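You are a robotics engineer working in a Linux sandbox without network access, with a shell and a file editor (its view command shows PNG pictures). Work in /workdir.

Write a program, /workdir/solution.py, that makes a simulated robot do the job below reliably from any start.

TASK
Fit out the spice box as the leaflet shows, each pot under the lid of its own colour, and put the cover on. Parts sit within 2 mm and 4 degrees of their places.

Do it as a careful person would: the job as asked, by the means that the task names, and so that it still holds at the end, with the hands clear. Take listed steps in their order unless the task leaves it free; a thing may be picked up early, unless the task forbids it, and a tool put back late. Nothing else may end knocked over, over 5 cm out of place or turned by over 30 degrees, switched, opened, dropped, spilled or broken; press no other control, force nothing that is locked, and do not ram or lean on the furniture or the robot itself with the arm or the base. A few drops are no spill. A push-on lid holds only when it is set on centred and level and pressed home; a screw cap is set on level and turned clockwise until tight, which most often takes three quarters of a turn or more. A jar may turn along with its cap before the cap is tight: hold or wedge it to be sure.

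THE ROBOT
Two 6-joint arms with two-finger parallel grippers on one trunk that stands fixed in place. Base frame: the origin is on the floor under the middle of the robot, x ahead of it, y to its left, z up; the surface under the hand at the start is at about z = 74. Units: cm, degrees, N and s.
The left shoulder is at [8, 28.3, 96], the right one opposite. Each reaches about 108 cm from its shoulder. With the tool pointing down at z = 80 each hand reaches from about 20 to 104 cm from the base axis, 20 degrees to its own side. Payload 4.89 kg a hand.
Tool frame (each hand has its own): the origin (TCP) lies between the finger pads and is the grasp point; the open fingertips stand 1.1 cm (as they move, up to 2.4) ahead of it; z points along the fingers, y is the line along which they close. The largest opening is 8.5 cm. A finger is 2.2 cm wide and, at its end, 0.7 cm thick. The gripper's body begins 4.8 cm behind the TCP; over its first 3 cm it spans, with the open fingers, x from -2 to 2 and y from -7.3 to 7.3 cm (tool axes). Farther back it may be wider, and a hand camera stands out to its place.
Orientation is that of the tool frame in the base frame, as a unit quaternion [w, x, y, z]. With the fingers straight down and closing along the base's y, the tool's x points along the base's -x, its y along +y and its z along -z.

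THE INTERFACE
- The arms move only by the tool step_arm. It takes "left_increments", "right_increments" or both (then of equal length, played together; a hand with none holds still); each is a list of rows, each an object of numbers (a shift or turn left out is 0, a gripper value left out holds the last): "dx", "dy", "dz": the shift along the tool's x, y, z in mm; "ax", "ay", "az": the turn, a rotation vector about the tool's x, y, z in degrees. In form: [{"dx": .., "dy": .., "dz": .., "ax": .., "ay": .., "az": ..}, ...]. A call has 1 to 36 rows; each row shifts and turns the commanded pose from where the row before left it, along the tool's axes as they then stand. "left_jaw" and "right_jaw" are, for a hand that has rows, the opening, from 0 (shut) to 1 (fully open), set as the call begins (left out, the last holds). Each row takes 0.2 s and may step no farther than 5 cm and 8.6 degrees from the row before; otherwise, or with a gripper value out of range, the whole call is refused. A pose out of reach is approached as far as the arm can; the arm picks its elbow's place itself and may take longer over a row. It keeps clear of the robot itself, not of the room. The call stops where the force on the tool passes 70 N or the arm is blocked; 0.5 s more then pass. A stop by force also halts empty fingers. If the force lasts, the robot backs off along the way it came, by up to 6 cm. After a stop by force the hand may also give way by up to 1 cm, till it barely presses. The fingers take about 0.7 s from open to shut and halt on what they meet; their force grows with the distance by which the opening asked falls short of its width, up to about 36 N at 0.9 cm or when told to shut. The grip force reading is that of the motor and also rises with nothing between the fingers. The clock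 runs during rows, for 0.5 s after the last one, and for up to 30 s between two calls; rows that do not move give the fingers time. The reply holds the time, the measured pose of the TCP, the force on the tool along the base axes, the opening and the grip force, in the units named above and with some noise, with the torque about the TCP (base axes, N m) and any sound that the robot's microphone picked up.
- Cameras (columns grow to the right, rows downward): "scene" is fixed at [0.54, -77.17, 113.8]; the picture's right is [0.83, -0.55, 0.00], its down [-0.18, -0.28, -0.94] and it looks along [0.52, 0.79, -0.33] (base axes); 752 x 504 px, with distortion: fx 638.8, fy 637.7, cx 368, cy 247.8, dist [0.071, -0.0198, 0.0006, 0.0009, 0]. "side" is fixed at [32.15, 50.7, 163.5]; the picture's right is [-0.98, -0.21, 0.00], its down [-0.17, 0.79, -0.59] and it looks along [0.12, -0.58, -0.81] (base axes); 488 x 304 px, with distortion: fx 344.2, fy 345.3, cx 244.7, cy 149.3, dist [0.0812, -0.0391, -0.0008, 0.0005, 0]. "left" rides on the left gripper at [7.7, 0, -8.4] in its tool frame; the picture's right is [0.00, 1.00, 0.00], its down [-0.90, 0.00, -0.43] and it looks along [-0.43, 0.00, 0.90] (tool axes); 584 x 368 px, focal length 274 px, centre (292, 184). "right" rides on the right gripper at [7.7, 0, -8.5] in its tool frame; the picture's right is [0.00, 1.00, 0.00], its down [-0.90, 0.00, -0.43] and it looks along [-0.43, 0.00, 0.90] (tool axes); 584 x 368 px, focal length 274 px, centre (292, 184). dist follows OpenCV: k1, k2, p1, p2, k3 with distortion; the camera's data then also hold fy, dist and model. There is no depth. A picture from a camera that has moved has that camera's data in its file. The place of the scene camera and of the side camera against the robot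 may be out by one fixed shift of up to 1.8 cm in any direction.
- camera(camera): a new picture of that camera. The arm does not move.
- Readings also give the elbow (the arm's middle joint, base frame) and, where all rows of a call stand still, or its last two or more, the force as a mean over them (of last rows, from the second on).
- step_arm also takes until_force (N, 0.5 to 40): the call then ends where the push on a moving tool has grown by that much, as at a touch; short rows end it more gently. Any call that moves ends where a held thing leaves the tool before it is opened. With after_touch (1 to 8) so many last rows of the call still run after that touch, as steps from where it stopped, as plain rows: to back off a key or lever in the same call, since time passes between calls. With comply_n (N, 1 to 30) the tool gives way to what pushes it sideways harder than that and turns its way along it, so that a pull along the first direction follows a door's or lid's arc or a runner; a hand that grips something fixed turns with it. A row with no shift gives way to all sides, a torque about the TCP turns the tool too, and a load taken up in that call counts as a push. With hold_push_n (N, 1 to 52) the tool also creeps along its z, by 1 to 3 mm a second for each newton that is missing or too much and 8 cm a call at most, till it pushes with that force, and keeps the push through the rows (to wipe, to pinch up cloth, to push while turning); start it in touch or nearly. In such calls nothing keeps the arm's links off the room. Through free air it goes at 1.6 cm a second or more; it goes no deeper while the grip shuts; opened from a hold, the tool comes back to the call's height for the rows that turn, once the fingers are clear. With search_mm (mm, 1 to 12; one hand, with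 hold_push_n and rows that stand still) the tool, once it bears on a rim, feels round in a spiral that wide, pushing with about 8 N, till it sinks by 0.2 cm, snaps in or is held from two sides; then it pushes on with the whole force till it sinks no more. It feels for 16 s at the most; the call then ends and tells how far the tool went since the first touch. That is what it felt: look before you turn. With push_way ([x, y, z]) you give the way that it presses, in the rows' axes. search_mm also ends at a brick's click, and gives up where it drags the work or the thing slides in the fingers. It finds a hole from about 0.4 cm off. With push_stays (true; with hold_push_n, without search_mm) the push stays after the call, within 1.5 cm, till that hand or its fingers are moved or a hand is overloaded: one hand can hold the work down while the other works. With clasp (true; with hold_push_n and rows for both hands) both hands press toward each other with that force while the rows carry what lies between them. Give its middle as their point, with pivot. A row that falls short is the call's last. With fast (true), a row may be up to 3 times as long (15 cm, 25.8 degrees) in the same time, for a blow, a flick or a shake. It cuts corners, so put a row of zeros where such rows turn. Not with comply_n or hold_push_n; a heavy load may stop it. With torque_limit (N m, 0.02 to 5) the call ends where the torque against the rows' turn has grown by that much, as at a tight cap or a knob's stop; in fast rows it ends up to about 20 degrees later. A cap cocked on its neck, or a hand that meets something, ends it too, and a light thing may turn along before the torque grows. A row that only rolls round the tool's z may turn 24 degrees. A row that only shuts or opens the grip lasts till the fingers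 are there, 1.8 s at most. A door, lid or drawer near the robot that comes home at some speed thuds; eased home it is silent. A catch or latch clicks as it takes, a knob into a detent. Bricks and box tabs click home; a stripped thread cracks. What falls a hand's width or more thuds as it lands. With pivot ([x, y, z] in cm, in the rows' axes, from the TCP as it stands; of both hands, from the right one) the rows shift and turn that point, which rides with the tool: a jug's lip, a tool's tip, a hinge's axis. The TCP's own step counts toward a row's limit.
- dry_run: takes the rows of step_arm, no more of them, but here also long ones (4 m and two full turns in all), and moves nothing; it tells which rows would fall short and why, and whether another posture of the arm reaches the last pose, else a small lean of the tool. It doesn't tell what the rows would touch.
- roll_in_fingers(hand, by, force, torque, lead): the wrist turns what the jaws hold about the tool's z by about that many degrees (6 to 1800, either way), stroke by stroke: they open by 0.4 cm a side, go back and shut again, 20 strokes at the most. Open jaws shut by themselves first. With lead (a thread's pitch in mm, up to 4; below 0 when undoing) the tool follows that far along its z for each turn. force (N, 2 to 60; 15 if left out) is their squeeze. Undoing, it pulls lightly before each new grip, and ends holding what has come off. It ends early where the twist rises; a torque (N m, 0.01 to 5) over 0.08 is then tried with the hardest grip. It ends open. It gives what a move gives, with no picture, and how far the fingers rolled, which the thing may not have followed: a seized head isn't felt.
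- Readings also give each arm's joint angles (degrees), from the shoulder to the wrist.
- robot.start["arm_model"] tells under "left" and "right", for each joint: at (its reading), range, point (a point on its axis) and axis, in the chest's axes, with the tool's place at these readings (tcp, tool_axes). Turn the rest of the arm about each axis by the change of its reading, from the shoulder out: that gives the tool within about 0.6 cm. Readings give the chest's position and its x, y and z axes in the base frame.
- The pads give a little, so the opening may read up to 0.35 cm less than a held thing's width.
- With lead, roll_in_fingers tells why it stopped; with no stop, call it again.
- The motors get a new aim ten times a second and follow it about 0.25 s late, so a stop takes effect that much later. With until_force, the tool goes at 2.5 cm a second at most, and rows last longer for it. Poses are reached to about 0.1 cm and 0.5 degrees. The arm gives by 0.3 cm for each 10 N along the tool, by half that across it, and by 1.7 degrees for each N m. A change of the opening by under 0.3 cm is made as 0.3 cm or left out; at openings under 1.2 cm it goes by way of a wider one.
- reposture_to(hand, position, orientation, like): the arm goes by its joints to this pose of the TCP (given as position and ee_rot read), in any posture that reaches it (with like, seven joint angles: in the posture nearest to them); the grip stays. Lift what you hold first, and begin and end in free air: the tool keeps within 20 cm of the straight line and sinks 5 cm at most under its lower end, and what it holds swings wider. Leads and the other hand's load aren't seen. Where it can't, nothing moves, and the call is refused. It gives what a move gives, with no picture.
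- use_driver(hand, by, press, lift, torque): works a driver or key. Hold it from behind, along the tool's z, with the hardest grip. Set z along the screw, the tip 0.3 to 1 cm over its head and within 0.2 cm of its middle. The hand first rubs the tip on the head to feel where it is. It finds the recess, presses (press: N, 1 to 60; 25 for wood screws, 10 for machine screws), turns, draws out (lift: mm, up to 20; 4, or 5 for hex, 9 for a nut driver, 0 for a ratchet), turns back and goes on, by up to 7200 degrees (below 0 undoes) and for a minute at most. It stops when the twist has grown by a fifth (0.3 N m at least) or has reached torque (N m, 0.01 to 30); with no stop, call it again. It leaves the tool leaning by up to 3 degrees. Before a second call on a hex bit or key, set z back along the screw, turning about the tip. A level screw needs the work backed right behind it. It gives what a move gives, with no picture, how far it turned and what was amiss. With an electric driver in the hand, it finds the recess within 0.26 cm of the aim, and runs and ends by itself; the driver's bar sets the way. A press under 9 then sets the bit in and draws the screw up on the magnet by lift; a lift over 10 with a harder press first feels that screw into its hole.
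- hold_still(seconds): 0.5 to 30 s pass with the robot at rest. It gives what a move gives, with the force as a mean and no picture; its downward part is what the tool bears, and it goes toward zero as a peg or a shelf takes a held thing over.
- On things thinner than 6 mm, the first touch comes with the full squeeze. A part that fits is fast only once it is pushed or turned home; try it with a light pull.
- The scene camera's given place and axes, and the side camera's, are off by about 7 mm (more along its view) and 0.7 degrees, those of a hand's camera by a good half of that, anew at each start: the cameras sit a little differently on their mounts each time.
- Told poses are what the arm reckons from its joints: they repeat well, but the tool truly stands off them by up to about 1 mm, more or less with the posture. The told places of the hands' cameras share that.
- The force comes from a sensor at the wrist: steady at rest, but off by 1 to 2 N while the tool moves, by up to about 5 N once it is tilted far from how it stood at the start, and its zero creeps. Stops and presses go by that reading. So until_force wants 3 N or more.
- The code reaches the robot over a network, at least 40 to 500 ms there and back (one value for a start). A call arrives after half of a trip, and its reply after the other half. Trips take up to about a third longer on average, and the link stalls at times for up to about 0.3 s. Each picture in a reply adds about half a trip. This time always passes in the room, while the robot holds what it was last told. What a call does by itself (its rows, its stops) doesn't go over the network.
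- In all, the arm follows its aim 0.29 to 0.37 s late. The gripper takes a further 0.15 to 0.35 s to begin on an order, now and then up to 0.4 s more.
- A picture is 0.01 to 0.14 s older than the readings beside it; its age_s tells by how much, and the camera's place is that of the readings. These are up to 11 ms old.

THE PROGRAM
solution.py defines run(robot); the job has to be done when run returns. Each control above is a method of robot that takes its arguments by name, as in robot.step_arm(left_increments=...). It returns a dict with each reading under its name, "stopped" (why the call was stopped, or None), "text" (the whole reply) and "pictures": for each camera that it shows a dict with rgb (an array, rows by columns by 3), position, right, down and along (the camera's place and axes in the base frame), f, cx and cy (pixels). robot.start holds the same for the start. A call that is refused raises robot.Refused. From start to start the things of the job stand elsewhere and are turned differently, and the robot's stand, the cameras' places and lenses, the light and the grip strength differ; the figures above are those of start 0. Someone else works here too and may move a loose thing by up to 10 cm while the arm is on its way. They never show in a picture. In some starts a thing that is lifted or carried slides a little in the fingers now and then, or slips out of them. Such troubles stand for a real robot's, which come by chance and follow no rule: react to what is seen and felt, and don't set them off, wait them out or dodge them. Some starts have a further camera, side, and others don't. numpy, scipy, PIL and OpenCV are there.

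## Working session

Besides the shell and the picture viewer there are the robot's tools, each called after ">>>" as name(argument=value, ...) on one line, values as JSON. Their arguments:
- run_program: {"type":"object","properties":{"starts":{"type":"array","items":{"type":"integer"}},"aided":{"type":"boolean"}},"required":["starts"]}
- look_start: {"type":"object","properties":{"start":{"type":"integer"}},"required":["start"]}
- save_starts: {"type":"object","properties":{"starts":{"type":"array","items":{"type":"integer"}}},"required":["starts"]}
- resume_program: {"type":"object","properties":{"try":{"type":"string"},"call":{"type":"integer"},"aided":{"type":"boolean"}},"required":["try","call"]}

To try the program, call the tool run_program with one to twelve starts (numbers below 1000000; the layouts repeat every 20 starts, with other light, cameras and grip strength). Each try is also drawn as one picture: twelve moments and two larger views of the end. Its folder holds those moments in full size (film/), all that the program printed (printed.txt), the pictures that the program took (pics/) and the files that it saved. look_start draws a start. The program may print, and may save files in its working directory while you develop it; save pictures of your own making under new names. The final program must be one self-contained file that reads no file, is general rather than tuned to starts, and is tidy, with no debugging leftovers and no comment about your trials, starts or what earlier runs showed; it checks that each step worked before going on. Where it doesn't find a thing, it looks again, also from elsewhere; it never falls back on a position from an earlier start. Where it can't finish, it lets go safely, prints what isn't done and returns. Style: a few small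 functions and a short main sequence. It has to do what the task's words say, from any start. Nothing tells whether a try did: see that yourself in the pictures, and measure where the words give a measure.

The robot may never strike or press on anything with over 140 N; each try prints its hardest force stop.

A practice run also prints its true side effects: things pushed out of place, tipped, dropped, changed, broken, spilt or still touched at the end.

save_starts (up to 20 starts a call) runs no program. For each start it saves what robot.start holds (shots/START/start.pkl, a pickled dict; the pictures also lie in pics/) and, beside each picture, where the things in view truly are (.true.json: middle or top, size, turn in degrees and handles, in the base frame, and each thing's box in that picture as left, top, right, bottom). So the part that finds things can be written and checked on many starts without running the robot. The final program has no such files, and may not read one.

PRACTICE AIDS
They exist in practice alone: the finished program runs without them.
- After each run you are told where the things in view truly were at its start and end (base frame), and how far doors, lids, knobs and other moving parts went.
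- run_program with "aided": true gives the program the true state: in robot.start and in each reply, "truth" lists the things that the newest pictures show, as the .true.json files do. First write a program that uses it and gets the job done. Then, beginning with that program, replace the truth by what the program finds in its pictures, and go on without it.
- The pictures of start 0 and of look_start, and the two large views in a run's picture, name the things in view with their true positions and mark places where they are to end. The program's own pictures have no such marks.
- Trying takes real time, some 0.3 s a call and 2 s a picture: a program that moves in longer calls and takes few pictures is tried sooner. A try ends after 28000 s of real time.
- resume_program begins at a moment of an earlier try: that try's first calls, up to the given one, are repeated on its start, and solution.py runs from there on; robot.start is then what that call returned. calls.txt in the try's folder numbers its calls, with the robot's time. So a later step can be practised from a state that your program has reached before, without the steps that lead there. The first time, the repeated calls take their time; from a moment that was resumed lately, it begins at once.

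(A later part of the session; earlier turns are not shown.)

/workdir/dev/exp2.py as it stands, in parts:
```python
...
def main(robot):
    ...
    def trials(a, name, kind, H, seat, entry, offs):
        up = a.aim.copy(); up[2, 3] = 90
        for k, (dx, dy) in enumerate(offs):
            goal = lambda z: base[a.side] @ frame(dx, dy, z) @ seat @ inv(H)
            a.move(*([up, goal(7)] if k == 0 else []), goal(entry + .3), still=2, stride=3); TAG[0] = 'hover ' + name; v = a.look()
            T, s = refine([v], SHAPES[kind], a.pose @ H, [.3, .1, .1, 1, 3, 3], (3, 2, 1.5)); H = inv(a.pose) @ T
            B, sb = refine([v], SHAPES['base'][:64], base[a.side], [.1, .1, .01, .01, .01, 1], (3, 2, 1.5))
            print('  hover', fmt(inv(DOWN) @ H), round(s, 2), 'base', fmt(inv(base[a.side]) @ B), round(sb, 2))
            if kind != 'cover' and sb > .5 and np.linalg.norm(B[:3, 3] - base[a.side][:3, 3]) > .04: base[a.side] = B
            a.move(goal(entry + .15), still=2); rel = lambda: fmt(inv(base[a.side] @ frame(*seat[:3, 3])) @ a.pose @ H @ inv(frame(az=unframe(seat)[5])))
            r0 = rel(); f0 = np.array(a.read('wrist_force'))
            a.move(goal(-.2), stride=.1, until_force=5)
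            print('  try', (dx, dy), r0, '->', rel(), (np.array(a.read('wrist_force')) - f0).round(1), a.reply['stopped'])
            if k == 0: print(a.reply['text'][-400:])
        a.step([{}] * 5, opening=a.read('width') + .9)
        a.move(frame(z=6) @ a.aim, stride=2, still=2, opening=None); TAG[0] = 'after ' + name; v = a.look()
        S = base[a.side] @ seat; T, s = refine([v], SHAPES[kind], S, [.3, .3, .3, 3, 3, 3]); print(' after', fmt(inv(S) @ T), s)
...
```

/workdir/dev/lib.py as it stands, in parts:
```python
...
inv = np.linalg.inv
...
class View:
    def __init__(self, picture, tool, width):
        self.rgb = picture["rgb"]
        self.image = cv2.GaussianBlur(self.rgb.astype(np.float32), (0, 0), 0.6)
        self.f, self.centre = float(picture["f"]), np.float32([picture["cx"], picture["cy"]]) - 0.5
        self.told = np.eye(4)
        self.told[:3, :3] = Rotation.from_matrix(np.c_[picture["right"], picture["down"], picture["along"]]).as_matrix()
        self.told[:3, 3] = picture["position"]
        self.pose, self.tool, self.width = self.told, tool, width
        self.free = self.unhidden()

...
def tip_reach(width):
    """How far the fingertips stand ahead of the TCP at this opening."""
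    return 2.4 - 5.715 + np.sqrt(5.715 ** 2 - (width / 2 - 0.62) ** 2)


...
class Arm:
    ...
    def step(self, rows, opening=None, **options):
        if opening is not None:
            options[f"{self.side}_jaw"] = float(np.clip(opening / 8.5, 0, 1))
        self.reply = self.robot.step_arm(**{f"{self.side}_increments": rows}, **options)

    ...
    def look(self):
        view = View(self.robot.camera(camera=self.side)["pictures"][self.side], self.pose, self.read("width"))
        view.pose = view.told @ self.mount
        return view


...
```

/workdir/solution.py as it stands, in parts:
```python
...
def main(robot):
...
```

View /workdir/pics/a.png

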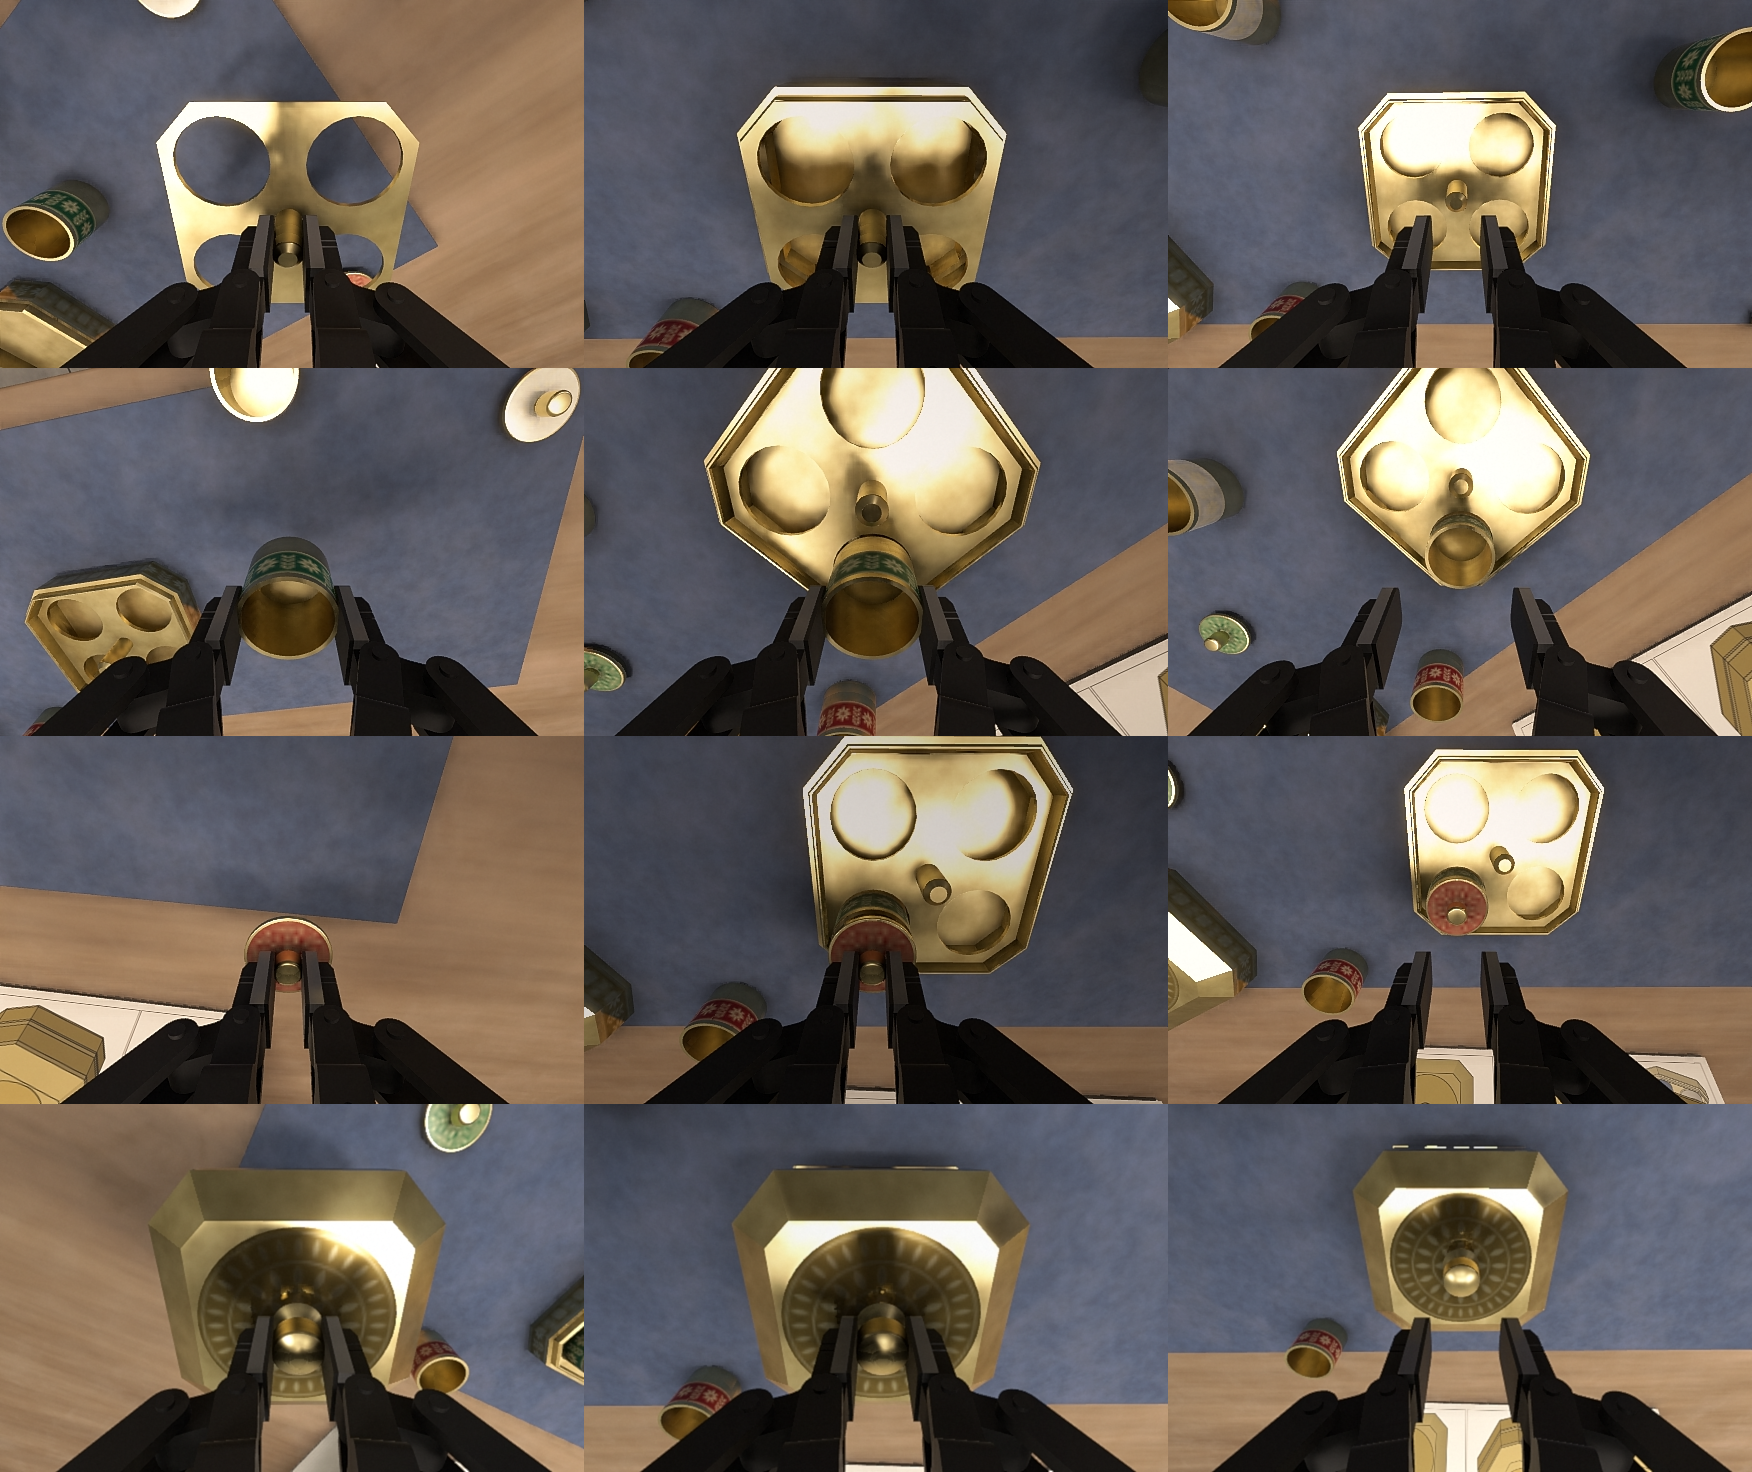

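```bash
cd /workdir/dev; cat > main.py <<'E'
"""Fits out the spice box: well plate, four pots, their lids, the cover.

Parts are found by fitting their outlines to the pictures of the hand cameras. Poses are 4 x 4 transforms in the
base frame, in cm and degrees; a part's origin is the middle of its foot.
"""
import functools
from dataclasses import dataclass

import cv2
import numpy as np
from numpy.linalg import inv, norm
from scipy.optimize import linear_sum_assignment
from scipy.spatial.transform import Rotation

DOWN = np.diag([-1.0, 1.0, -1.0, 1.0])  # tool orientation with the fingers straight down
LENS, GAZE = np.array([7.7, 0.0, -8.45]), np.array([-0.43, 0.0, 0.903])  # hand camera, in the tool frame
BOARD_TOP = 74.9
CARRY_HEIGHT = BOARD_TOP + 8  # of a carried part's foot
TRAVEL_HEIGHT = BOARD_TOP + 12  # of an empty hand
WELLS = {"red": (3.1, 3.1), "green": (3.1, -3.1), "blue": (-3.1, -3.1), "white": (-3.1, 3.1)}
TINTS = {"red": (0.46, -0.21), "green": (-0.18, -0.32), "blue": (-0.05, 0.21), "white": (0.04, -0.09)}  # log r/g, log b/g
STEPS = [("plate", None)] + [(kind, colour) for kind in ("pot", "lid") for colour in WELLS] + [("cover", None)]


class Mishap(Exception):
    """A step did not go as it should."""


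# ---------------------------------------------------------------- geometry and part models

def frame(x=0.0, y=0.0, z=0.0, ax=0.0, ay=0.0, az=0.0):
    """Rigid transform from a shift and a rotation vector."""
    T = np.eye(4)
    T[:3, :3] = cv2.Rodrigues(np.radians([ax, ay, az]))[0]
    T[:3, 3] = x, y, z
    return T


def unframe(T):
    return np.r_[T[:3, 3], Rotation.from_matrix(T[:3, :3]).as_rotvec(degrees=True)]


def transform(T, points):
    return points @ np.swapaxes(T[..., :3, :3], -1, -2) + T[..., None, :3, 3]


def heading(T):
    return np.degrees(np.arctan2(-T[0, 1], T[1, 1]))


def apart(A, B):
    return norm(A[:2, 3] - B[:2, 3])


def raised(T, height):
    return frame(z=max(0.0, height - T[2, 3])) @ T


def edge_points(points, outward, sign, shown):
    """Rows of: point, outward direction, sign (1 brighter inside, -1 outside, 0 either), slopes of sight that show it."""
    return np.c_[points, outward, np.tile([sign, *shown], (len(points), 1))].astype(np.float32)


def ring(radius, z, sign=0, shown=(-9, 9), at=(0, 0), n=40):
    angle = np.arange(n) * 2 * np.pi / n
    outward = np.c_[np.cos(angle), np.sin(angle), np.zeros(n)]
    return edge_points(outward * radius + [*at, z], outward, sign, shown)


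def octagon(half, z, sign=0, shown=(-9, 9)):
    """Square with cut corners."""
    corner = half + 1.2
    side = corner * 2 ** 0.5 - half
    points, outward = [], []
    for k in range(8):
        reach, length, n = (corner, (half - side) / 2 ** 0.5, 4) if k % 2 else (half, side, 12)
        R = frame(az=45 * k)[:3, :3]
        points += [R @ (reach, 0.9 * s * length, z) for s in np.linspace(-1, 1, 2 * n + 1)[1::2]]
        outward += [R[:, 0]] * n
    return edge_points(points, outward, sign, shown)


@dataclass
class Kind:
    edges: np.ndarray
    bodies: tuple  # radius and height of the cylinders that it fills
    grip: float = 0  # width where it is held
    tip: float = 0  # height of the fingertips there
    seat: float = 0  # height over the base's foot when fitted
    depth: float = 0  # way from the mouth of its place down to the seat
    paint: np.ndarray = None  # coloured points; only the round parts have them


SHOULDER = octagon(6.63, 2.38, 1, (-0.55, 9))
EMPTY_BASE = np.vstack([SHOULDER, octagon(5.61, 0.45, 1, (-9, -0.15)), octagon(6.0, 1.7, 1, (-9, -0.3))])
KINDS = {
    "base": Kind(SHOULDER, ((7.5, 3.0),)),
    "plate": Kind(np.vstack([octagon(5.94, 0.3, 1)] + [ring(2.24, 0.3, -1, at=well, n=32) for well in WELLS.values()]),
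                  ((6.8, 0.3), (0.8, 3.3)), 1.4, 1.3, 1.7, 1.3),
    "pot": Kind(np.vstack([ring(2.22, 4.2, 1), ring(1.98, 4.2, -1), ring(2.2, 2.0, 0, (0.25, 9)), ring(2.17, 0.03, 0, (0.25, 9))]),
                ((2.2, 4.2),), 4.3, 2.8, 0.45, 1.55, np.vstack([ring(2.2, z, 0, (0.3, 9)) for z in (2.3, 2.65, 3.0, 3.35)])),
    "lid": Kind(np.vstack([ring(2.2, 0.87, 1), ring(0.58, 2.13, 1, n=16)]),
                ((2.2, 1.0), (0.7, 2.2)), 1.4, 1.25, 4.03, 0.6, np.vstack([ring(r, 1.0, 0, (0.6 - r / 1.2, 9)) for r in (1.1, 1.4, 1.7)])),
    "cover": Kind(np.vstack([octagon(6.61, 3.2, 0, (-1, 9)), octagon(4.82, 4.6), ring(4.6, 4.6, -1, n=56)]),
                  ((7.5, 4.6), (1.1, 7.0)), 2.2, 5.0, 2.33, 0.6),
}


@dataclass(eq=False)
class Part:
    name: str
    pose: np.ndarray
    tint: np.ndarray = None

    @property
    def kind(self):
        return KINDS[self.name]


def tip_reach(width):
    """How far the fingertips stand ahead of the TCP at this opening."""
    return 2.4 - 5.715 + np.sqrt(5.715 ** 2 - (width / 2 - 0.62) ** 2)


def finger_corners(width, side):
    return np.array([(x, side * (width / 2 + y), tip_reach(width) + z) for x in (-1.3, 1.3)
                     for y, z in ((-0.3, 0.3), (1.0, 0.3), (-0.3, -5), (3.0, -5))])


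# ---------------------------------------------------------------- seeing

class View:
    """A hand camera's picture, with its pose and a mask of what the fingers leave free."""

    def __init__(self, picture, mount, tool, width):
        self.image = cv2.GaussianBlur(picture["rgb"].astype(np.float32), (0, 0), 0.6)
        self.focal, self.centre = float(picture["f"]), np.float32([picture["cx"], picture["cy"]]) - 0.5
        self.told = frame(*picture["position"])
        self.told[:3, :3] = Rotation.from_matrix(np.c_[picture["right"], picture["down"], picture["along"]]).as_matrix()
        self.pose = self.told @ mount
        self.free = np.pad(np.ones(np.subtract(self.image.shape[:2], 4), np.uint8), 2)
        for side in (-1, 1):
            self.hide(transform(tool, finger_corners(width, side)))

    def hide(self, points):
        cv2.fillConvexPoly(self.free, cv2.convexHull(self.project(points).astype(np.int32)), 0)

    def pixels(self, local):
        return local[..., :2] / np.maximum(local[..., 2:], 0.1) * self.focal + self.centre

    def project(self, points, pose=None):
        return self.pixels(transform(inv(self.pose if pose is None else pose), points))

    @functools.cached_property
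    def grain(self):
        """Direction of the edge near each pixel, as a doubled angle whose length tells how clear it is."""
        gx, gy = (cv2.Sobel(self.image, -1, *order, scale=1 / 8) for order in ((1, 0), (0, 1)))
        tensor = np.dstack([(gx * gx - gy * gy).mean(2), (2 * gx * gy).mean(2), (gx * gx + gy * gy).mean(2)])
        tensor = cv2.GaussianBlur(tensor, (0, 0), 1.5)
        return tensor[..., :2] / (tensor[..., 2:] + 9)


def sample(image, pixels):
    values = cv2.remap(image, pixels.astype(np.float32).reshape(-1, *pixels.shape[-2:]), None, cv2.INTER_LINEAR)
    return values.reshape(pixels.shape[:-1] + image.shape[2:])


def outline(view, edges, T):
    """Pixels, outward normals and visibility of edge points, for one pose or a stack of poses."""
    local, points, outward = (inv(view.pose) @ T).astype(np.float32), edges[:, :3], edges[:, 3:6]
    sight = inv(local)[..., None, :3, 3] - points
    slope = (sight * outward).sum(-1) / np.maximum(sight[..., 2], 1e-3)
    pixels = view.pixels(transform(local, points))
    along = view.pixels(transform(local, points + np.cross(np.float32([0, 0, 0.02]), outward))) - pixels
    normal = along[..., ::-1] * np.float32([-1, 1]) / (np.hypot(along[..., :1], along[..., 1:]) + 1e-9)
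    return pixels, normal, (slope > edges[:, 7]) & (slope < edges[:, 8]) & (sample(view.free, pixels) > 0)


def match(view, edges, T, reach):
    """For each edge point, the clearest edge of the picture within reach pixels along its normal."""
    pixels, normal, seen = outline(view, edges, T)
    steps = np.arange(-reach - 1.0, reach + 1.01, 0.25)
    profile = sample(view.image, pixels[:, None] + steps[:, None] * normal[:, None])
    change, steps, sign = profile[:, 4:] - profile[:, :-4], steps[2:-2], edges[:, 6:7]
    strength = np.where(sign == 0, np.sqrt((change ** 2).mean(2)), -sign * change.mean(2))
    best = (strength * np.exp(-0.5 * (steps / reach) ** 2)).argmax(1)
    peak = strength[np.arange(len(best)), best]
    weight = np.clip(strength - 0.6 * peak[:, None], 0, None) * (abs(steps - steps[best, None]) < 1.3)
    offset = (weight * steps).sum(1) / (weight.sum(1) + 1e-9)
    return pixels + offset[:, None] * normal, normal, seen & (peak > 4) & (abs(offset) < reach), seen, offset


def refine(views, edges, T, slack, reaches=(5, 3, 2, 1.5), about=None):
    """Fit a pose to the views. Gives it with its support: the share of the visible edge points that lie on an edge.

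    slack tells how far it may shift and turn along the axes of `about`; six more slacks also fit the camera's mount.
    """
    slack, cameras, about = np.array(slack, float), [view.pose for view in views], T if about is None else about
    x, rest = np.zeros(len(slack)), inv(about) @ T

    def pose(x):
        return about @ frame(*x[:6]) @ rest

    def errors(x):
        points, mount = transform(pose(x), edges[:, :3]), frame(*x[6:])
        return np.concatenate([((view.project(points, camera @ mount) - edge) * normal).sum(1)[found]
                               for view, camera, (edge, normal, found, _, _) in zip(views, cameras, matches)])

    for reach in reaches:
        matches = [match(view, edges, pose(x), reach) for view in views]
        e, step = errors(x), np.zeros(len(x))
        J = np.array([errors(x + d) - e for d in np.eye(len(x)) * 1e-3]).T * 1e3
        for _ in range(8):
            w = 1 / (1 + ((e + J @ step) / max(0.4, reach / 5)) ** 2)
            step = -np.linalg.solve((J.T * w) @ J + np.diag(slack ** -2), (J.T * w) @ e + x / slack ** 2)
        x += step
        for view, camera in zip(views, cameras):
            view.pose = camera @ frame(*x[6:])
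    _, _, found, seen, offset = map(np.concatenate, zip(*(match(view, edges, pose(x), 2.5) for view in views)))
    return pose(x), (found & (abs(offset) < 1)).sum() / max(seen.sum(), 0.25 * len(edges))


def likeness(views, edges, poses):
    """A quick score for each of many poses: how well the edges in the pictures run along the outline."""
    total, count = np.zeros((2, len(poses)))
    for view in views:
        within = np.flatnonzero((abs(view.project(poses[:, :3, 3]) / view.centre - 1) < 1.2).all(1))
        for start in range(0, len(within), 2000):
            some = within[start:start + 2000]
            pixels, normal, seen = outline(view, edges, poses[some])
            (c, s), (x, y) = np.moveaxis(sample(view.grain, pixels), -1, 0), np.moveaxis(normal, -1, 0)
            total[some] += ((c * (x * x - y * y) + s * 2 * x * y) * seen).sum(1)
            count[some] += seen.sum(1)
    return total / (count + 0.5 * len(edges))


def locate(views, edges, T, slack, about=None):
    """Like refine, but also tries the likeliest poses that lie farther off."""
    about = T if about is None else about
    shifts = np.random.default_rng(0).normal(size=(3000, 6)) * slack
    near = about @ np.array([frame(*shift) for shift in shifts]) @ inv(about) @ T
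    likeliest = near[np.argsort(-likeness(views, edges[::2], near))[:4]]
    fits = [refine(views, edges, start, slack, about=about) for start in (T, *likeliest)]
    best = max(fits, key=lambda fit: fit[1])
    return best if best[1] > fits[0][1] + 0.05 else fits[0]


def search(views, name, centre, reach, most):
    """Fits of one kind of part on the board, within reach (x, y) of centre, the best first."""
    edges, is_round = KINDS[name].edges, KINDS[name].paint is not None
    step, tilt = (0.4, 16) if is_round else (0.6, 0.3 if name == "base" else 3)
    spots = np.stack(np.meshgrid(*(np.arange(c - r, c + r, step) for c, r in zip(centre, reach))), -1).reshape(-1, 2)
    turns = [frame(z=BOARD_TOP - 0.2, az=angle) for angle in ([0] if is_round else range(-40, 50, 10))]
    poses = np.tile(turns, (len(spots), 1, 1))
    poses[:, :2, 3] = np.repeat(spots, len(turns), 0)
    scores, fits = likeness(views, edges[::max(2, len(edges) // 50)], poses), []
    for _ in range(most):
        T = poses[scores.argmax()]
        scores[norm(poses[:, :2, 3] - T[:2, 3], axis=1) < 1.6] = -1
        fits.append(locate(views, edges, T, (0.4, 0.4, 0.5, tilt, tilt, 3), about=T @ frame(z=edges[0, 2])))
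    return sorted(fits, key=lambda fit: -fit[1])


def tint(views, part):
    """Colour of a pot's band or a lid's top, from the darker spots, which have no glare."""
    spots = [sample(view.image, pixels)[seen] for view in views for pixels, _, seen in [outline(view, part.kind.paint, part.pose)]]
    spots = np.vstack(spots)
    if len(spots) < 10:
        return np.zeros(2)
    r, g, b = np.median(spots[spots.sum(1) <= np.quantile(spots.sum(1), 0.35)], 0) + 4
    return np.log([r / g, b / g])


# ---------------------------------------------------------------- moving

class Arm:
    def __init__(self, robot, side):
        self.robot, self.side, self.sign, self.reply = robot, side, 1 if side == "left" else -1, robot.start
        self.aim = self.pose  # the commanded pose
        self.mount = np.eye(4)  # the camera's true pose against its told one
        self.base = None  # the box's base as this hand measures it
        self.part = self.hold = None  # what it carries, and that part's pose in the tool frame

    @property
    def width(self):
        return self.reply[f"{self.side}_width"]

    @property
    def pose(self):
        T = frame(*self.reply[f"{self.side}_position"])
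        T[:3, :3] = Rotation.from_quat(np.roll(self.reply[f"{self.side}_ee_rot"], -1)).as_matrix()
        return T

    def rows(self, goals, stride, swing=8):
        rows, at = [], self.aim
        for goal in goals:
            shift, turn = goal[:3, 3] - at[:3, 3], unframe(inv(at) @ goal)[3:]
            n = int(np.ceil(max(norm(shift) / stride, norm(turn) / swing) - 1e-6))
            for i in range(n):
                local = (at @ frame(0, 0, 0, *turn * i / n))[:3, :3].T @ shift
                rows.append(dict(zip(("dx", "dy", "dz", "ax", "ay", "az"), map(float, np.r_[local * 10, turn] / n))))
            at = goal
        return rows

    def reaches(self, *goals):
        reply = self.robot.dry_run(**{f"{self.side}_increments": self.rows(goals, 10, 20)})
        return f"{self.side} hand would fall short" not in reply

    def move(self, *goals, stride=4.0, still=1, opening=None, **options):
        """Go through the goals along straight lines; tells whether the last one was reached."""
        rows, goal = self.rows(goals, stride) + [{}] * still, goals[-1] if goals else self.aim
        if opening is not None:
            options[f"{self.side}_jaw"] = float(np.clip(opening / 8.5, 0, 1))
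        for start in range(0, len(rows), 36):
            self.reply = self.robot.step_arm(**{f"{self.side}_increments": rows[start:start + 36]}, **options)
            if self.reply["stopped"]:
                break
        miss = unframe(inv(goal) @ self.pose)
        there = not self.reply["stopped"] and norm(miss[:3]) < 0.6 and norm(miss[3:]) < 2
        self.aim = goal if there else self.pose
        if not there and 'until_force' not in options: note('SHORT', self.side, fmt(goal), miss.round(1), self.reply['stopped'])  #D
        return there

    def go(self, *goals, **options):
        if not self.move(*goals, **options):
            raise Mishap(f"the {self.side} hand was held up: {self.reply['stopped'] or 'out of reach'}")

    def over(self, goal):
        """Way to a goal that passes above all parts."""
        return raised(self.aim, TRAVEL_HEIGHT), raised(goal, TRAVEL_HEIGHT), goal

    def park(self):
        rest = frame(45, 52 * self.sign, 105) @ DOWN
        if apart(self.aim, rest) > 3:
            self.move(raised(self.aim, 95), rest)

    def look(self, viewpoint=None):
        if viewpoint is not None:
            self.move(*self.over(viewpoint), opening=8.5)
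        return View(self.robot.camera(camera=self.side)["pictures"][self.side], self.mount, self.pose, self.width)

    def look_at(self, T, distance, yaw, pitch=0):
        viewpoint = frame(az=yaw) @ frame(ay=pitch) @ DOWN
        viewpoint[:3, 3] = T[:3, 3] + [0, 0, 2] - viewpoint[:3, :3] @ (LENS + distance * GAZE)
        return self.look(viewpoint)

    def carry(self, *poses, **options):
        self.go(*(T @ inv(self.hold) for T in poses), **options)

    def centre_on(self, T):
        """Take out the arm's own small miss, so that the carried part stands right over T."""
        for _ in range(8):
            miss = (T - self.pose @ self.hold)[:2, 3]
            if norm(miss) < 0.04:
                break
            self.go(frame(*0.6 * miss) @ self.aim)
        note('  centred', _, miss.round(2))  #D

    def let_go(self):
        self.move(opening=self.width + 0.9, still=5)
        self.part = self.hold = None
        self.move(raised(frame(z=3) @ self.aim, TRAVEL_HEIGHT), stride=2)


def hand_points(width):
    """Points on the outside of fingers, gripper body, wrist and camera, in the tool frame."""
    tip = tip_reach(width)
    slabs = [(1.1, width / 2 + 0.8, tip), (1.1, width / 2 + 1.5, tip - 3), (2, 7.3, -4.8), (4, 7.3, -9), (5.5, 5.5, -14), (6, 6, -22)]
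    points = [(i * x, j * y, z) for x, y, z in slabs for i in (-1, 0, 1) for j in (-1, 1)]
    return np.array(points + [(10, y, -7) for y in (-4, 0, 4)])


def gaps(points, parts):
    """Least distance of the points from each of the parts."""
    return [np.maximum(norm(local[:, :2], axis=1) - radius, local[:, 2] - height).min()
            for part in parts for local in [transform(inv(part.pose), points)] for radius, height in part.kind.bodies]


# ---------------------------------------------------------------- the job

class Job:
    def __init__(self, robot):
        self.right, self.left = self.arms = Arm(robot, "right"), Arm(robot, "left")
        self.board = None  # middle of the felt board
        self.base, self.loose, self.fitted = None, [], {}
        self.surveys = 0

    def use(self, arm):
        (self.left if arm is self.right else self.right).park()
        return arm

    def calibrate(self, arm):
        """Find the empty base, and from several views of it how the camera sits on the hand."""
        for x, y in ((55, 8), (45, -5), (65, 15), (55, 8)):
            arm.mount = np.eye(4)
            overview = self.use(arm).look(frame(x, y * arm.sign, 113, ay=10) @ DOWN)
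            base, support = search([overview], "base", (63, 0), (28, 24), 6)[0]
            note('overview', fmt(base), support)  #D
            if support < 0.6:
                continue
            views = [arm.look_at(base, 28, 0, 10)]
            base, _ = search(views, "base", base[:2, 3], (5, 5), 4)[0]
            views[0].pose = frame(z=BOARD_TOP - base[2, 3]) @ views[0].pose
            base = frame(*base[:2, 3], BOARD_TOP, az=heading(base))
            for distance, yaw, pitch in ((19, 0, 10), (20, 0, -15), (22, 40, -5), (22, 80, -5), (22, -80, -5)):
                arm.mount = inv(views[0].told) @ views[0].pose
                views.append(arm.look_at(base, distance, yaw * arm.sign, pitch))
                base, support = refine(views, EMPTY_BASE, base, (1, 1, 0.3, 0.3, 0.3, 5) + (0.5,) * 6, (8, 6, 4, 3, 2, 1.5))
            note('calibrated', fmt(base), support, fmt(inv(views[0].told) @ views[0].pose))  #D
            if support > 0.72:
                arm.mount, arm.base, self.base = inv(views[0].told) @ views[0].pose, base, Part("base", base)
                self.board = base[:2, 3] - (2, 0)
                return
        raise Mishap("the box's base was not found")

    def survey(self):
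        """List the loose parts. Each hand looks over its half of the board, each time from other places."""
        swing = (0, 25, -25)[self.surveys % 3]
        self.surveys += 1
        found = []
        for arm in self.arms:
            self.use(arm)
            stands = ((-11, 10, 0), (6, 10, 0), (6, 32, 0), (-11, 32, 0), (-6, 22, 65), (-6, 22, -65))
            views = [arm.look(frame(*self.board + (x, y * arm.sign), 96.5, az=yaw + swing) @ DOWN) for x, y, yaw in stands]
            for name, most in (("base", 3), ("plate", 3), ("cover", 3), ("pot", 9), ("lid", 14)):
                reach, centre = ((14, 14), self.base.pose[:2, 3]) if name == "base" else ((24, 28), self.board + (0, 24 * arm.sign))
                found += [(support, Part(name, T), views) for T, support in search(views, name, centre, reach, most)]
        parts = []
        for support, part, views in sorted(found, key=lambda f: -f[0]):
            wanted = 1 if part.name == "base" else len(self.to_do(part.name))
            room = all(apart(part.pose, other.pose) > 0.8 * (part.kind.bodies[0][0] + other.kind.bodies[0][0]) for other in parts)
            if support > 0.35 and room and sum(other.name == part.name for other in parts) < wanted:
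                part.tint = None if part.kind.paint is None else tint(views, part)
                parts.append(part)
                note(' found', part.name, fmt(part.pose), support, part.tint)  #D
        self.base = next((part for part in parts if part.name == "base"), self.base)
        self.loose = [part for part in parts if part.name != "base"]

    def to_do(self, name):
        return [colour for other, colour in STEPS if other == name and (name, colour) not in self.fitted]

    def choose(self, name, colour):
        """The loose part of this kind and colour, if there is one."""
        parts, colours = [part for part in self.loose if part.name == name], self.to_do(name)
        if not parts or colour is None:
            return next(iter(parts), None)
        cost = np.array([[norm(part.tint - TINTS[c]) ** 2 for part in parts] for c in colours])
        return {colours[i]: parts[j] for i, j in zip(*linear_sum_assignment(cost))}.get(colour)

    def inspect(self, arm, part):
        """Measure a part from close by."""
        views = [arm.look_at(part.pose, 21, yaw) for yaw in (-40, 40)]
        T, support = locate(views, part.kind.edges, part.pose, (0.3, 0.3, 0.3, 5, 5, 3))
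        note(' inspect', fmt(T), support, 'moved', fmt(inv(part.pose) @ T))  #D
        if support < 0.5:
            raise Mishap(f"the {part.name} is not where it was")
        part.pose = T
        part.tint = None if part.kind.paint is None else tint(views, part)
        note(' tint', part.tint)  #D

    def grasp(self, arm, part):
        """The tool pose on the part that keeps best clear of the other parts, the board and the leaflet."""
        kind, choices = part.kind, []
        others = [other for other in (self.base, *self.loose, *self.fitted.values()) if other is not part]
        for yaw in range(-90, 91, 15):
            for pitch in (0, -10, 10, -20, 20):
                tips = frame(z=kind.tip + 1.1 * abs(np.sin(np.radians(pitch))), az=yaw - heading(part.pose)) @ frame(ay=pitch)
                tool = part.pose @ tips @ frame(z=tip_reach(kind.grip)) @ DOWN
                points = transform(tool, hand_points(kind.grip + 2.5))
                leaflet = (self.board[0] + 17.7 - points[:, 0]) * 0.89 + (points[:, 2] - 74) * 0.45
                room = np.array([points[:, 2].min() - 74, leaflet.min(), *gaps(points, others)])
                choices.append(((np.clip(1.2 - room, 0, None) ** 2).sum() + 0.001 * abs(yaw) + 0.03 * abs(pitch), tool))
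        for cost, tool in sorted(choices, key=lambda choice: choice[0])[:30]:
            if arm.reaches(tool @ frame(z=-5), tool):
                note(' grasp', cost, fmt(inv(part.pose) @ tool @ DOWN))  #D
                return tool
            note(' unreachable', cost, fmt(inv(part.pose) @ tool @ DOWN))  #D
        raise Mishap(f"the {part.name} is out of reach")

    def pick(self, arm, part):
        kind, tool = part.kind, self.grasp(arm, part)
        arm.go(*arm.over(tool @ frame(z=-5)), opening=kind.grip + 2.5)
        T, support = refine([arm.look()], kind.edges, part.pose, (0.2, 0.2, 0.1, 2, 2, 2))
        note(' pre', fmt(inv(part.pose) @ T), support)  #D
        if support < 0.45 or apart(T, part.pose) > 0.4:
            raise Mishap(f"the {part.name} has been moved")
        arm.go(tool, stride=0.5, until_force=8)
        arm.move(opening=0, still=6)
        note(' grip', arm.width, arm.reply[arm.side + '_gripper_force'], arm.reply[arm.side + '_wrist_force'])  #D
        if abs(arm.width - kind.grip) > 0.35:
            raise Mishap(f"the fingers missed the {part.name}")
        arm.part, arm.hold = part, inv(arm.pose) @ part.pose
        arm.carry(frame(z=3) @ part.pose, frame(*part.pose[:2, 3], CARRY_HEIGHT, az=heading(part.pose)), stride=1.5)
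        self.check_hold(arm)

    def check_hold(self, arm):
        """Measure how the carried part sits in the fingers. Gives the view, with that part masked."""
        view, kind = arm.look(), arm.part.kind
        pads = arm.pose @ frame(z=tip_reach(kind.grip) - 0.6)
        T, support = locate([view], kind.edges, arm.pose @ arm.hold, (0.3, 0.08, 0.3, 1, 8, 4), pads)
        note(' hold', fmt(inv(pads) @ T @ inv(arm.pose @ arm.hold) @ pads), support, arm.width)  #D
        if support < 0.4 or abs(arm.width - kind.grip) > 0.5:
            raise Mishap(f"the {arm.part.name} has slipped")
        arm.hold = inv(arm.pose) @ T
        view.hide(transform(T, np.vstack([kind.edges[:, :3] * (1.03, 1.03, level) for level in (0, 1)])))
        return view

    def place_of(self, arm, colour):
        """Pose of the carried part in its seat, turned so that the fingers have room there."""
        x, y = WELLS.get(colour, (0, 0))
        turn = -heading(inv(arm.hold))
        turn = turn + 45 * np.sign(x * y) * (arm.part.name == "pot") if colour else 90 * round(turn / 90)
        return arm.base @ frame(x, y, arm.part.kind.seat, az=turn)

    def insert(self, arm, colour):
        """Lower the carried part gently into its place; where it catches, measure anew and try a little aside."""
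        kind = arm.part.kind
        if apart(arm.base, self.base.pose) > 0.5:
            arm.base = self.base.pose
        for aside in ((0, 0), (0, 0), (0.1, 0), (0, 0.1), (-0.1, 0), (0, -0.1), (0.13, 0.13), (-0.13, -0.13), (0.13, -0.13), (-0.13, 0.13)):
            stand = raised(self.place_of(arm, colour), CARRY_HEIGHT) @ inv(arm.hold)
            arm.go(raised(arm.aim, stand[2, 3]), frame(az=heading(stand)) @ frame(3.5) @ frame(az=-heading(stand)) @ stand, stride=3)
            base, support = locate([self.check_hold(arm)], SHOULDER, arm.base, (0.3, 0.3, 0.01, 0.01, 0.01, 2))
            note(' base', fmt(inv(arm.base) @ base), support)  #D
            if support < 0.6:
                raise Mishap("the base is not where it was")
            arm.base = self.base.pose = base
            seat = frame(*aside) @ self.place_of(arm, colour)
            arm.carry(raised(seat, CARRY_HEIGHT), frame(z=kind.depth + 1.5) @ seat, stride=2)
            if arm.move(frame(z=-1.25) @ arm.aim, stride=0.25, until_force=5):
                arm.centre_on(seat)
                arm.move(frame(z=-kind.depth - 0.6) @ arm.aim, stride=0.1, until_force=5)
            note('  down', aside, fmt(inv(seat) @ arm.pose @ arm.hold), (arm.reply['stopped'] or '')[:70])  #D
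            if abs((arm.pose @ arm.hold - seat)[2, 3]) < 0.4 * kind.depth and arm.width > kind.grip - 0.5:
                return seat
        raise Mishap(f"the {arm.part.name} does not go in")

    def confirm(self, arm, part, seat):
        """See that the part sits level in its seat."""
        views = []
        for yaw in (0, 40, -40):
            views.append(arm.look_at(seat, 19, yaw))
            part.pose, support = locate(views, part.kind.edges, seat, (0.2, 0.2, 0.2, 3, 3, 2))
            off = unframe(inv(seat) @ part.pose)
            note(' confirm', off.round(2), support)  #D
            if support > 0.4 and norm(off[:2]) < 0.25 and abs(off[2]) < 0.3 and norm(off[3:5]) < 3:
                return
        raise Mishap(f"the {part.name} does not sit right")

    def set_down(self, arm):
        """Put the carried part on the nearest free spot of the board."""
        here, radius = arm.pose @ arm.hold, arm.part.kind.bodies[0][0]
        others = [part for part in (self.base, *self.loose) if part is not arm.part]
        spots = [frame(*self.board + (x, y * arm.sign), BOARD_TOP, az=heading(here))
                 for x in np.arange(radius - 14, 14 - radius) for y in np.arange(-10, 35 - radius)]
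        spot = max(spots, key=lambda T: min(radius + 5, *gaps(T[None, :3, 3], others)) - 0.03 * apart(T, here))
        arm.move(*(T @ inv(arm.hold) for T in (raised(here, CARRY_HEIGHT), raised(spot, CARRY_HEIGHT), frame(z=3) @ spot)), stride=2)
        arm.move(frame(z=-4.5) @ arm.aim, stride=0.2, until_force=5)

    def free_hands(self):
        for arm in self.arms:
            if arm.part and arm.width > 0.5:
                self.set_down(arm)
            if arm.width < 8:
                arm.let_go()

    def fit(self, name, colour):
        """Bring one part to its place. After a mishap, look over the board again and start afresh."""
        for _ in range(6):
            try:
                part = self.choose(name, colour)
                note('STEP', name, colour)  #D
                if part is None:
                    raise Mishap(f"the {name} was not found")
                arm = self.use(self.left if part.pose[1, 3] > self.board[1] else self.right)
                self.inspect(arm, part)
                if self.choose(name, colour) is not part:
                    continue
                self.pick(arm, part)
                seat = self.insert(arm, colour)
                arm.let_go()
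                self.confirm(arm, part, seat)
                self.loose.remove(part)
                self.fitted[name, colour] = part
                return
            except Mishap as mishap:
                print(f"{mishap}; looking again")
                note('MISHAP', mishap)  #D
                self.free_hands()
                self.survey()
        raise Mishap(f"the {name} could not be fitted")


def run(robot):
    job = Job(robot)
    try:
        for arm in job.arms:
            job.calibrate(arm)
        job.survey()
        for name, colour in STEPS:
            job.fit(name, colour)
        print("The spice box is fitted out and covered.")
    except (Mishap, robot.Refused) as reason:
        left = [f"{colour or ''} {name}".strip() for name, colour in STEPS if (name, colour) not in job.fitted]
        print(f"Stopped: {reason}. Not done: {', '.join(left)}.")
    job.free_hands()
    for arm in job.arms:
        arm.park()
E
cat > dbg.py <<'E'


import pickle as _pk, traceback as _tb, sys as _sys
LOG, NOTES, NOW = [], [], [0]
def fmt(T): return '[' + ' '.join(f'{x:.2f}' for x in unframe(T)) + ']'
def note(*a):
    NOTES.append(f'{NOW[0]:6.1f} p{len(LOG)-1:03d} ' + ' '.join(f'{x:.2f}' if isinstance(x, (float, np.floating)) else str(np.round(x, 2)) if isinstance(x, np.ndarray) else str(x) for x in a))
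_vinit = View.__init__
def _vi(self, picture, mount, tool, width):
    _vinit(self, picture, mount, tool, width)
    LOG.append(dict(picture={k: picture[k] for k in ('rgb', 'f', 'cx', 'cy', 'position', 'right', 'down', 'along')}, mount=mount, tool=tool, width=width, t=NOW[0], tag=_sys._getframe(2).f_code.co_name + '/' + _sys._getframe(3).f_code.co_name + '/' + _sys._getframe(4).f_code.co_name))
View.__init__ = _vi
_move = Arm.move
def _mv(self, *a, **k):
    r = _move(self, *a, **k); NOW[0] = self.reply['time_s']
    extra = [f'{k}: {v}' for k, v in self.reply.items() if ('sound' in k or 'hear' in k or 'micro' in k) and v]
    if extra: note('SOUND', extra)
    if self.reply['stopped'] and 'as much as was asked' not in self.reply['stopped']: note('STOPPED', self.reply['stopped'], self.width, fmt(self.pose))
    return r
Arm.move = _mv
_run = run
def run(robot):
    try: _run(robot)
    except BaseException: note(_tb.format_exc()); raise
    finally:
        _pk.dump(LOG, open('log.pkl', 'wb')); open('notes.txt', 'w').write('\n'.join(NOTES) + '\n')
E
cat > build.sh <<'E'
#!/bin/bash
cd /workdir/dev
if [ "$1" = final ]; then grep -v '#D$' main.py > ../solution.py; else cat main.py dbg.py > ../solution.py; fi
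cp ../solution.py lib.py; [ "$1" = final ] || true
grep -v '#D$' main.py > lib.py; python3 -c "import lib" && wc -l lib.py
E
chmod +x build.sh; ./build.sh
```

```text
591 lib.py
```

>>> run_program(starts=[20])

```text
start 20: the program ran to its end; ended at 1412 s after 688 calls; force stops 0; side effects: none; picture: runs/007_start20/film.png
truly, at the start (base frame, cm): well plate middle [47.9, 28.1, 76.5], turned 160.0 degrees; red spice pot middle [32.2, -12.1, 77.0], turned 114.0 degrees; red pot lid middle [58.3, 12.3, 76.0], turned 66.0 degrees; green spice pot middle [49.8, 15.8, 77.0], turned 125.0 degrees; green pot lid middle [35.3, -37.8, 75.7], turned -21.0 degrees; blue spice pot middle [35.4, 24.2, 77.0], turned -95.0 degrees; blue pot lid middle [34.1, 4.9, 76.0], turned 162.0 degrees; white spice pot middle [43.7, -33.2, 77.0], turned 135.0 degrees; white pot lid middle [37.6, 14.3, 76.0], turned -46.0 degrees; spice box cover middle [57.2, -26.3, 78.4], turned -63.0 degrees; spice box base middle [48.5, 0.0, 76.4], turned -90.0 degrees; brass paperweight middle [47.0, 62.5, 74.8], turned 100.0 degrees; blue felt board middle [46.5, 0.0, 74.4], turned -90.0 degrees; green trinket case middle [57.0, 66.0, 74.8], turned -96.0 degrees; spice box leaflet middle [82.9, -6.0, 87.3], turned -96.0 degrees; red pill case middle [38.0, 62.5, 74.9], turned 90.0 degrees
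truly, at the end (base frame, cm): well plate middle [48.5, 0.0, 78.2], turned -180.0 degrees; red spice pot middle [51.5, 3.1, 77.4], turned 148.0 degrees; red pot lid middle [51.5, 3.1, 80.0], turned 62.0 degrees; green spice pot middle [51.7, -3.1, 77.4], turned 75.0 degrees; green pot lid middle [51.7, -3.1, 80.0], turned -17.0 degrees; blue spice pot middle [45.4, -3.1, 77.4], turned -50.0 degrees; blue pot lid middle [45.4, -3.1, 80.0], turned 164.0 degrees; white spice pot middle [45.5, 3.0, 77.4], turned 89.0 degrees; white pot lid middle [45.4, 3.1, 80.0], turned -47.0 degrees; spice box cover middle [57.2, -26.3, 78.4], turned -63.0 degrees; brass paperweight middle [47.0, 62.5, 74.8], turned 100.0 degrees; red pill case middle [38.0, 62.5, 74.9], turned 90.0 degrees; green trinket case middle [57.0, 66.0, 74.8], turned -96.0 degrees; brown mailer right inner wall middle [43.0, 70.3, 74.1], turned to 0.0 degrees (shut 90.0, open 0.0); brown mailer right outer wall middle [43.0, 76.7, 74.1], turned to -0.0 degrees (shut 90.0, open 0.0); brown mailer right back ear middle [51.4, 77.5, 74.1], turned to 0.0 degrees (shut 90.0, open 0.0)
truly, parts that move: brown mailer right inner wall turns from 90 (shut) to 0 (open) degrees: 0 at the start, 0 to 0 on the way, 0 at the end; brown mailer right outer wall turns from 90 (shut) to 0 (open) degrees: -0 at the start, -0 to -0 on the way, -0 at the end; brown mailer right back ear turns from 90 (shut) to 0 (open) degrees: 0 at the start, 0 to 0 on the way, 0 at the end
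the pot has been moved; looking again
the lid does not go in; looking again
the right hand was held up: stopped in row 6 (right hand): the held thing left the tool; the commanded pose is now the measured one; looking again
the lid does not sit right; looking again
the lid was not found; looking again
the lid is not where it was; looking again
the lid is not where it was; looking again
the lid was not found; looking again
the lid is not where it was; looking again
Stopped: the lid could not be fitted. Not done: white lid, cover.
```

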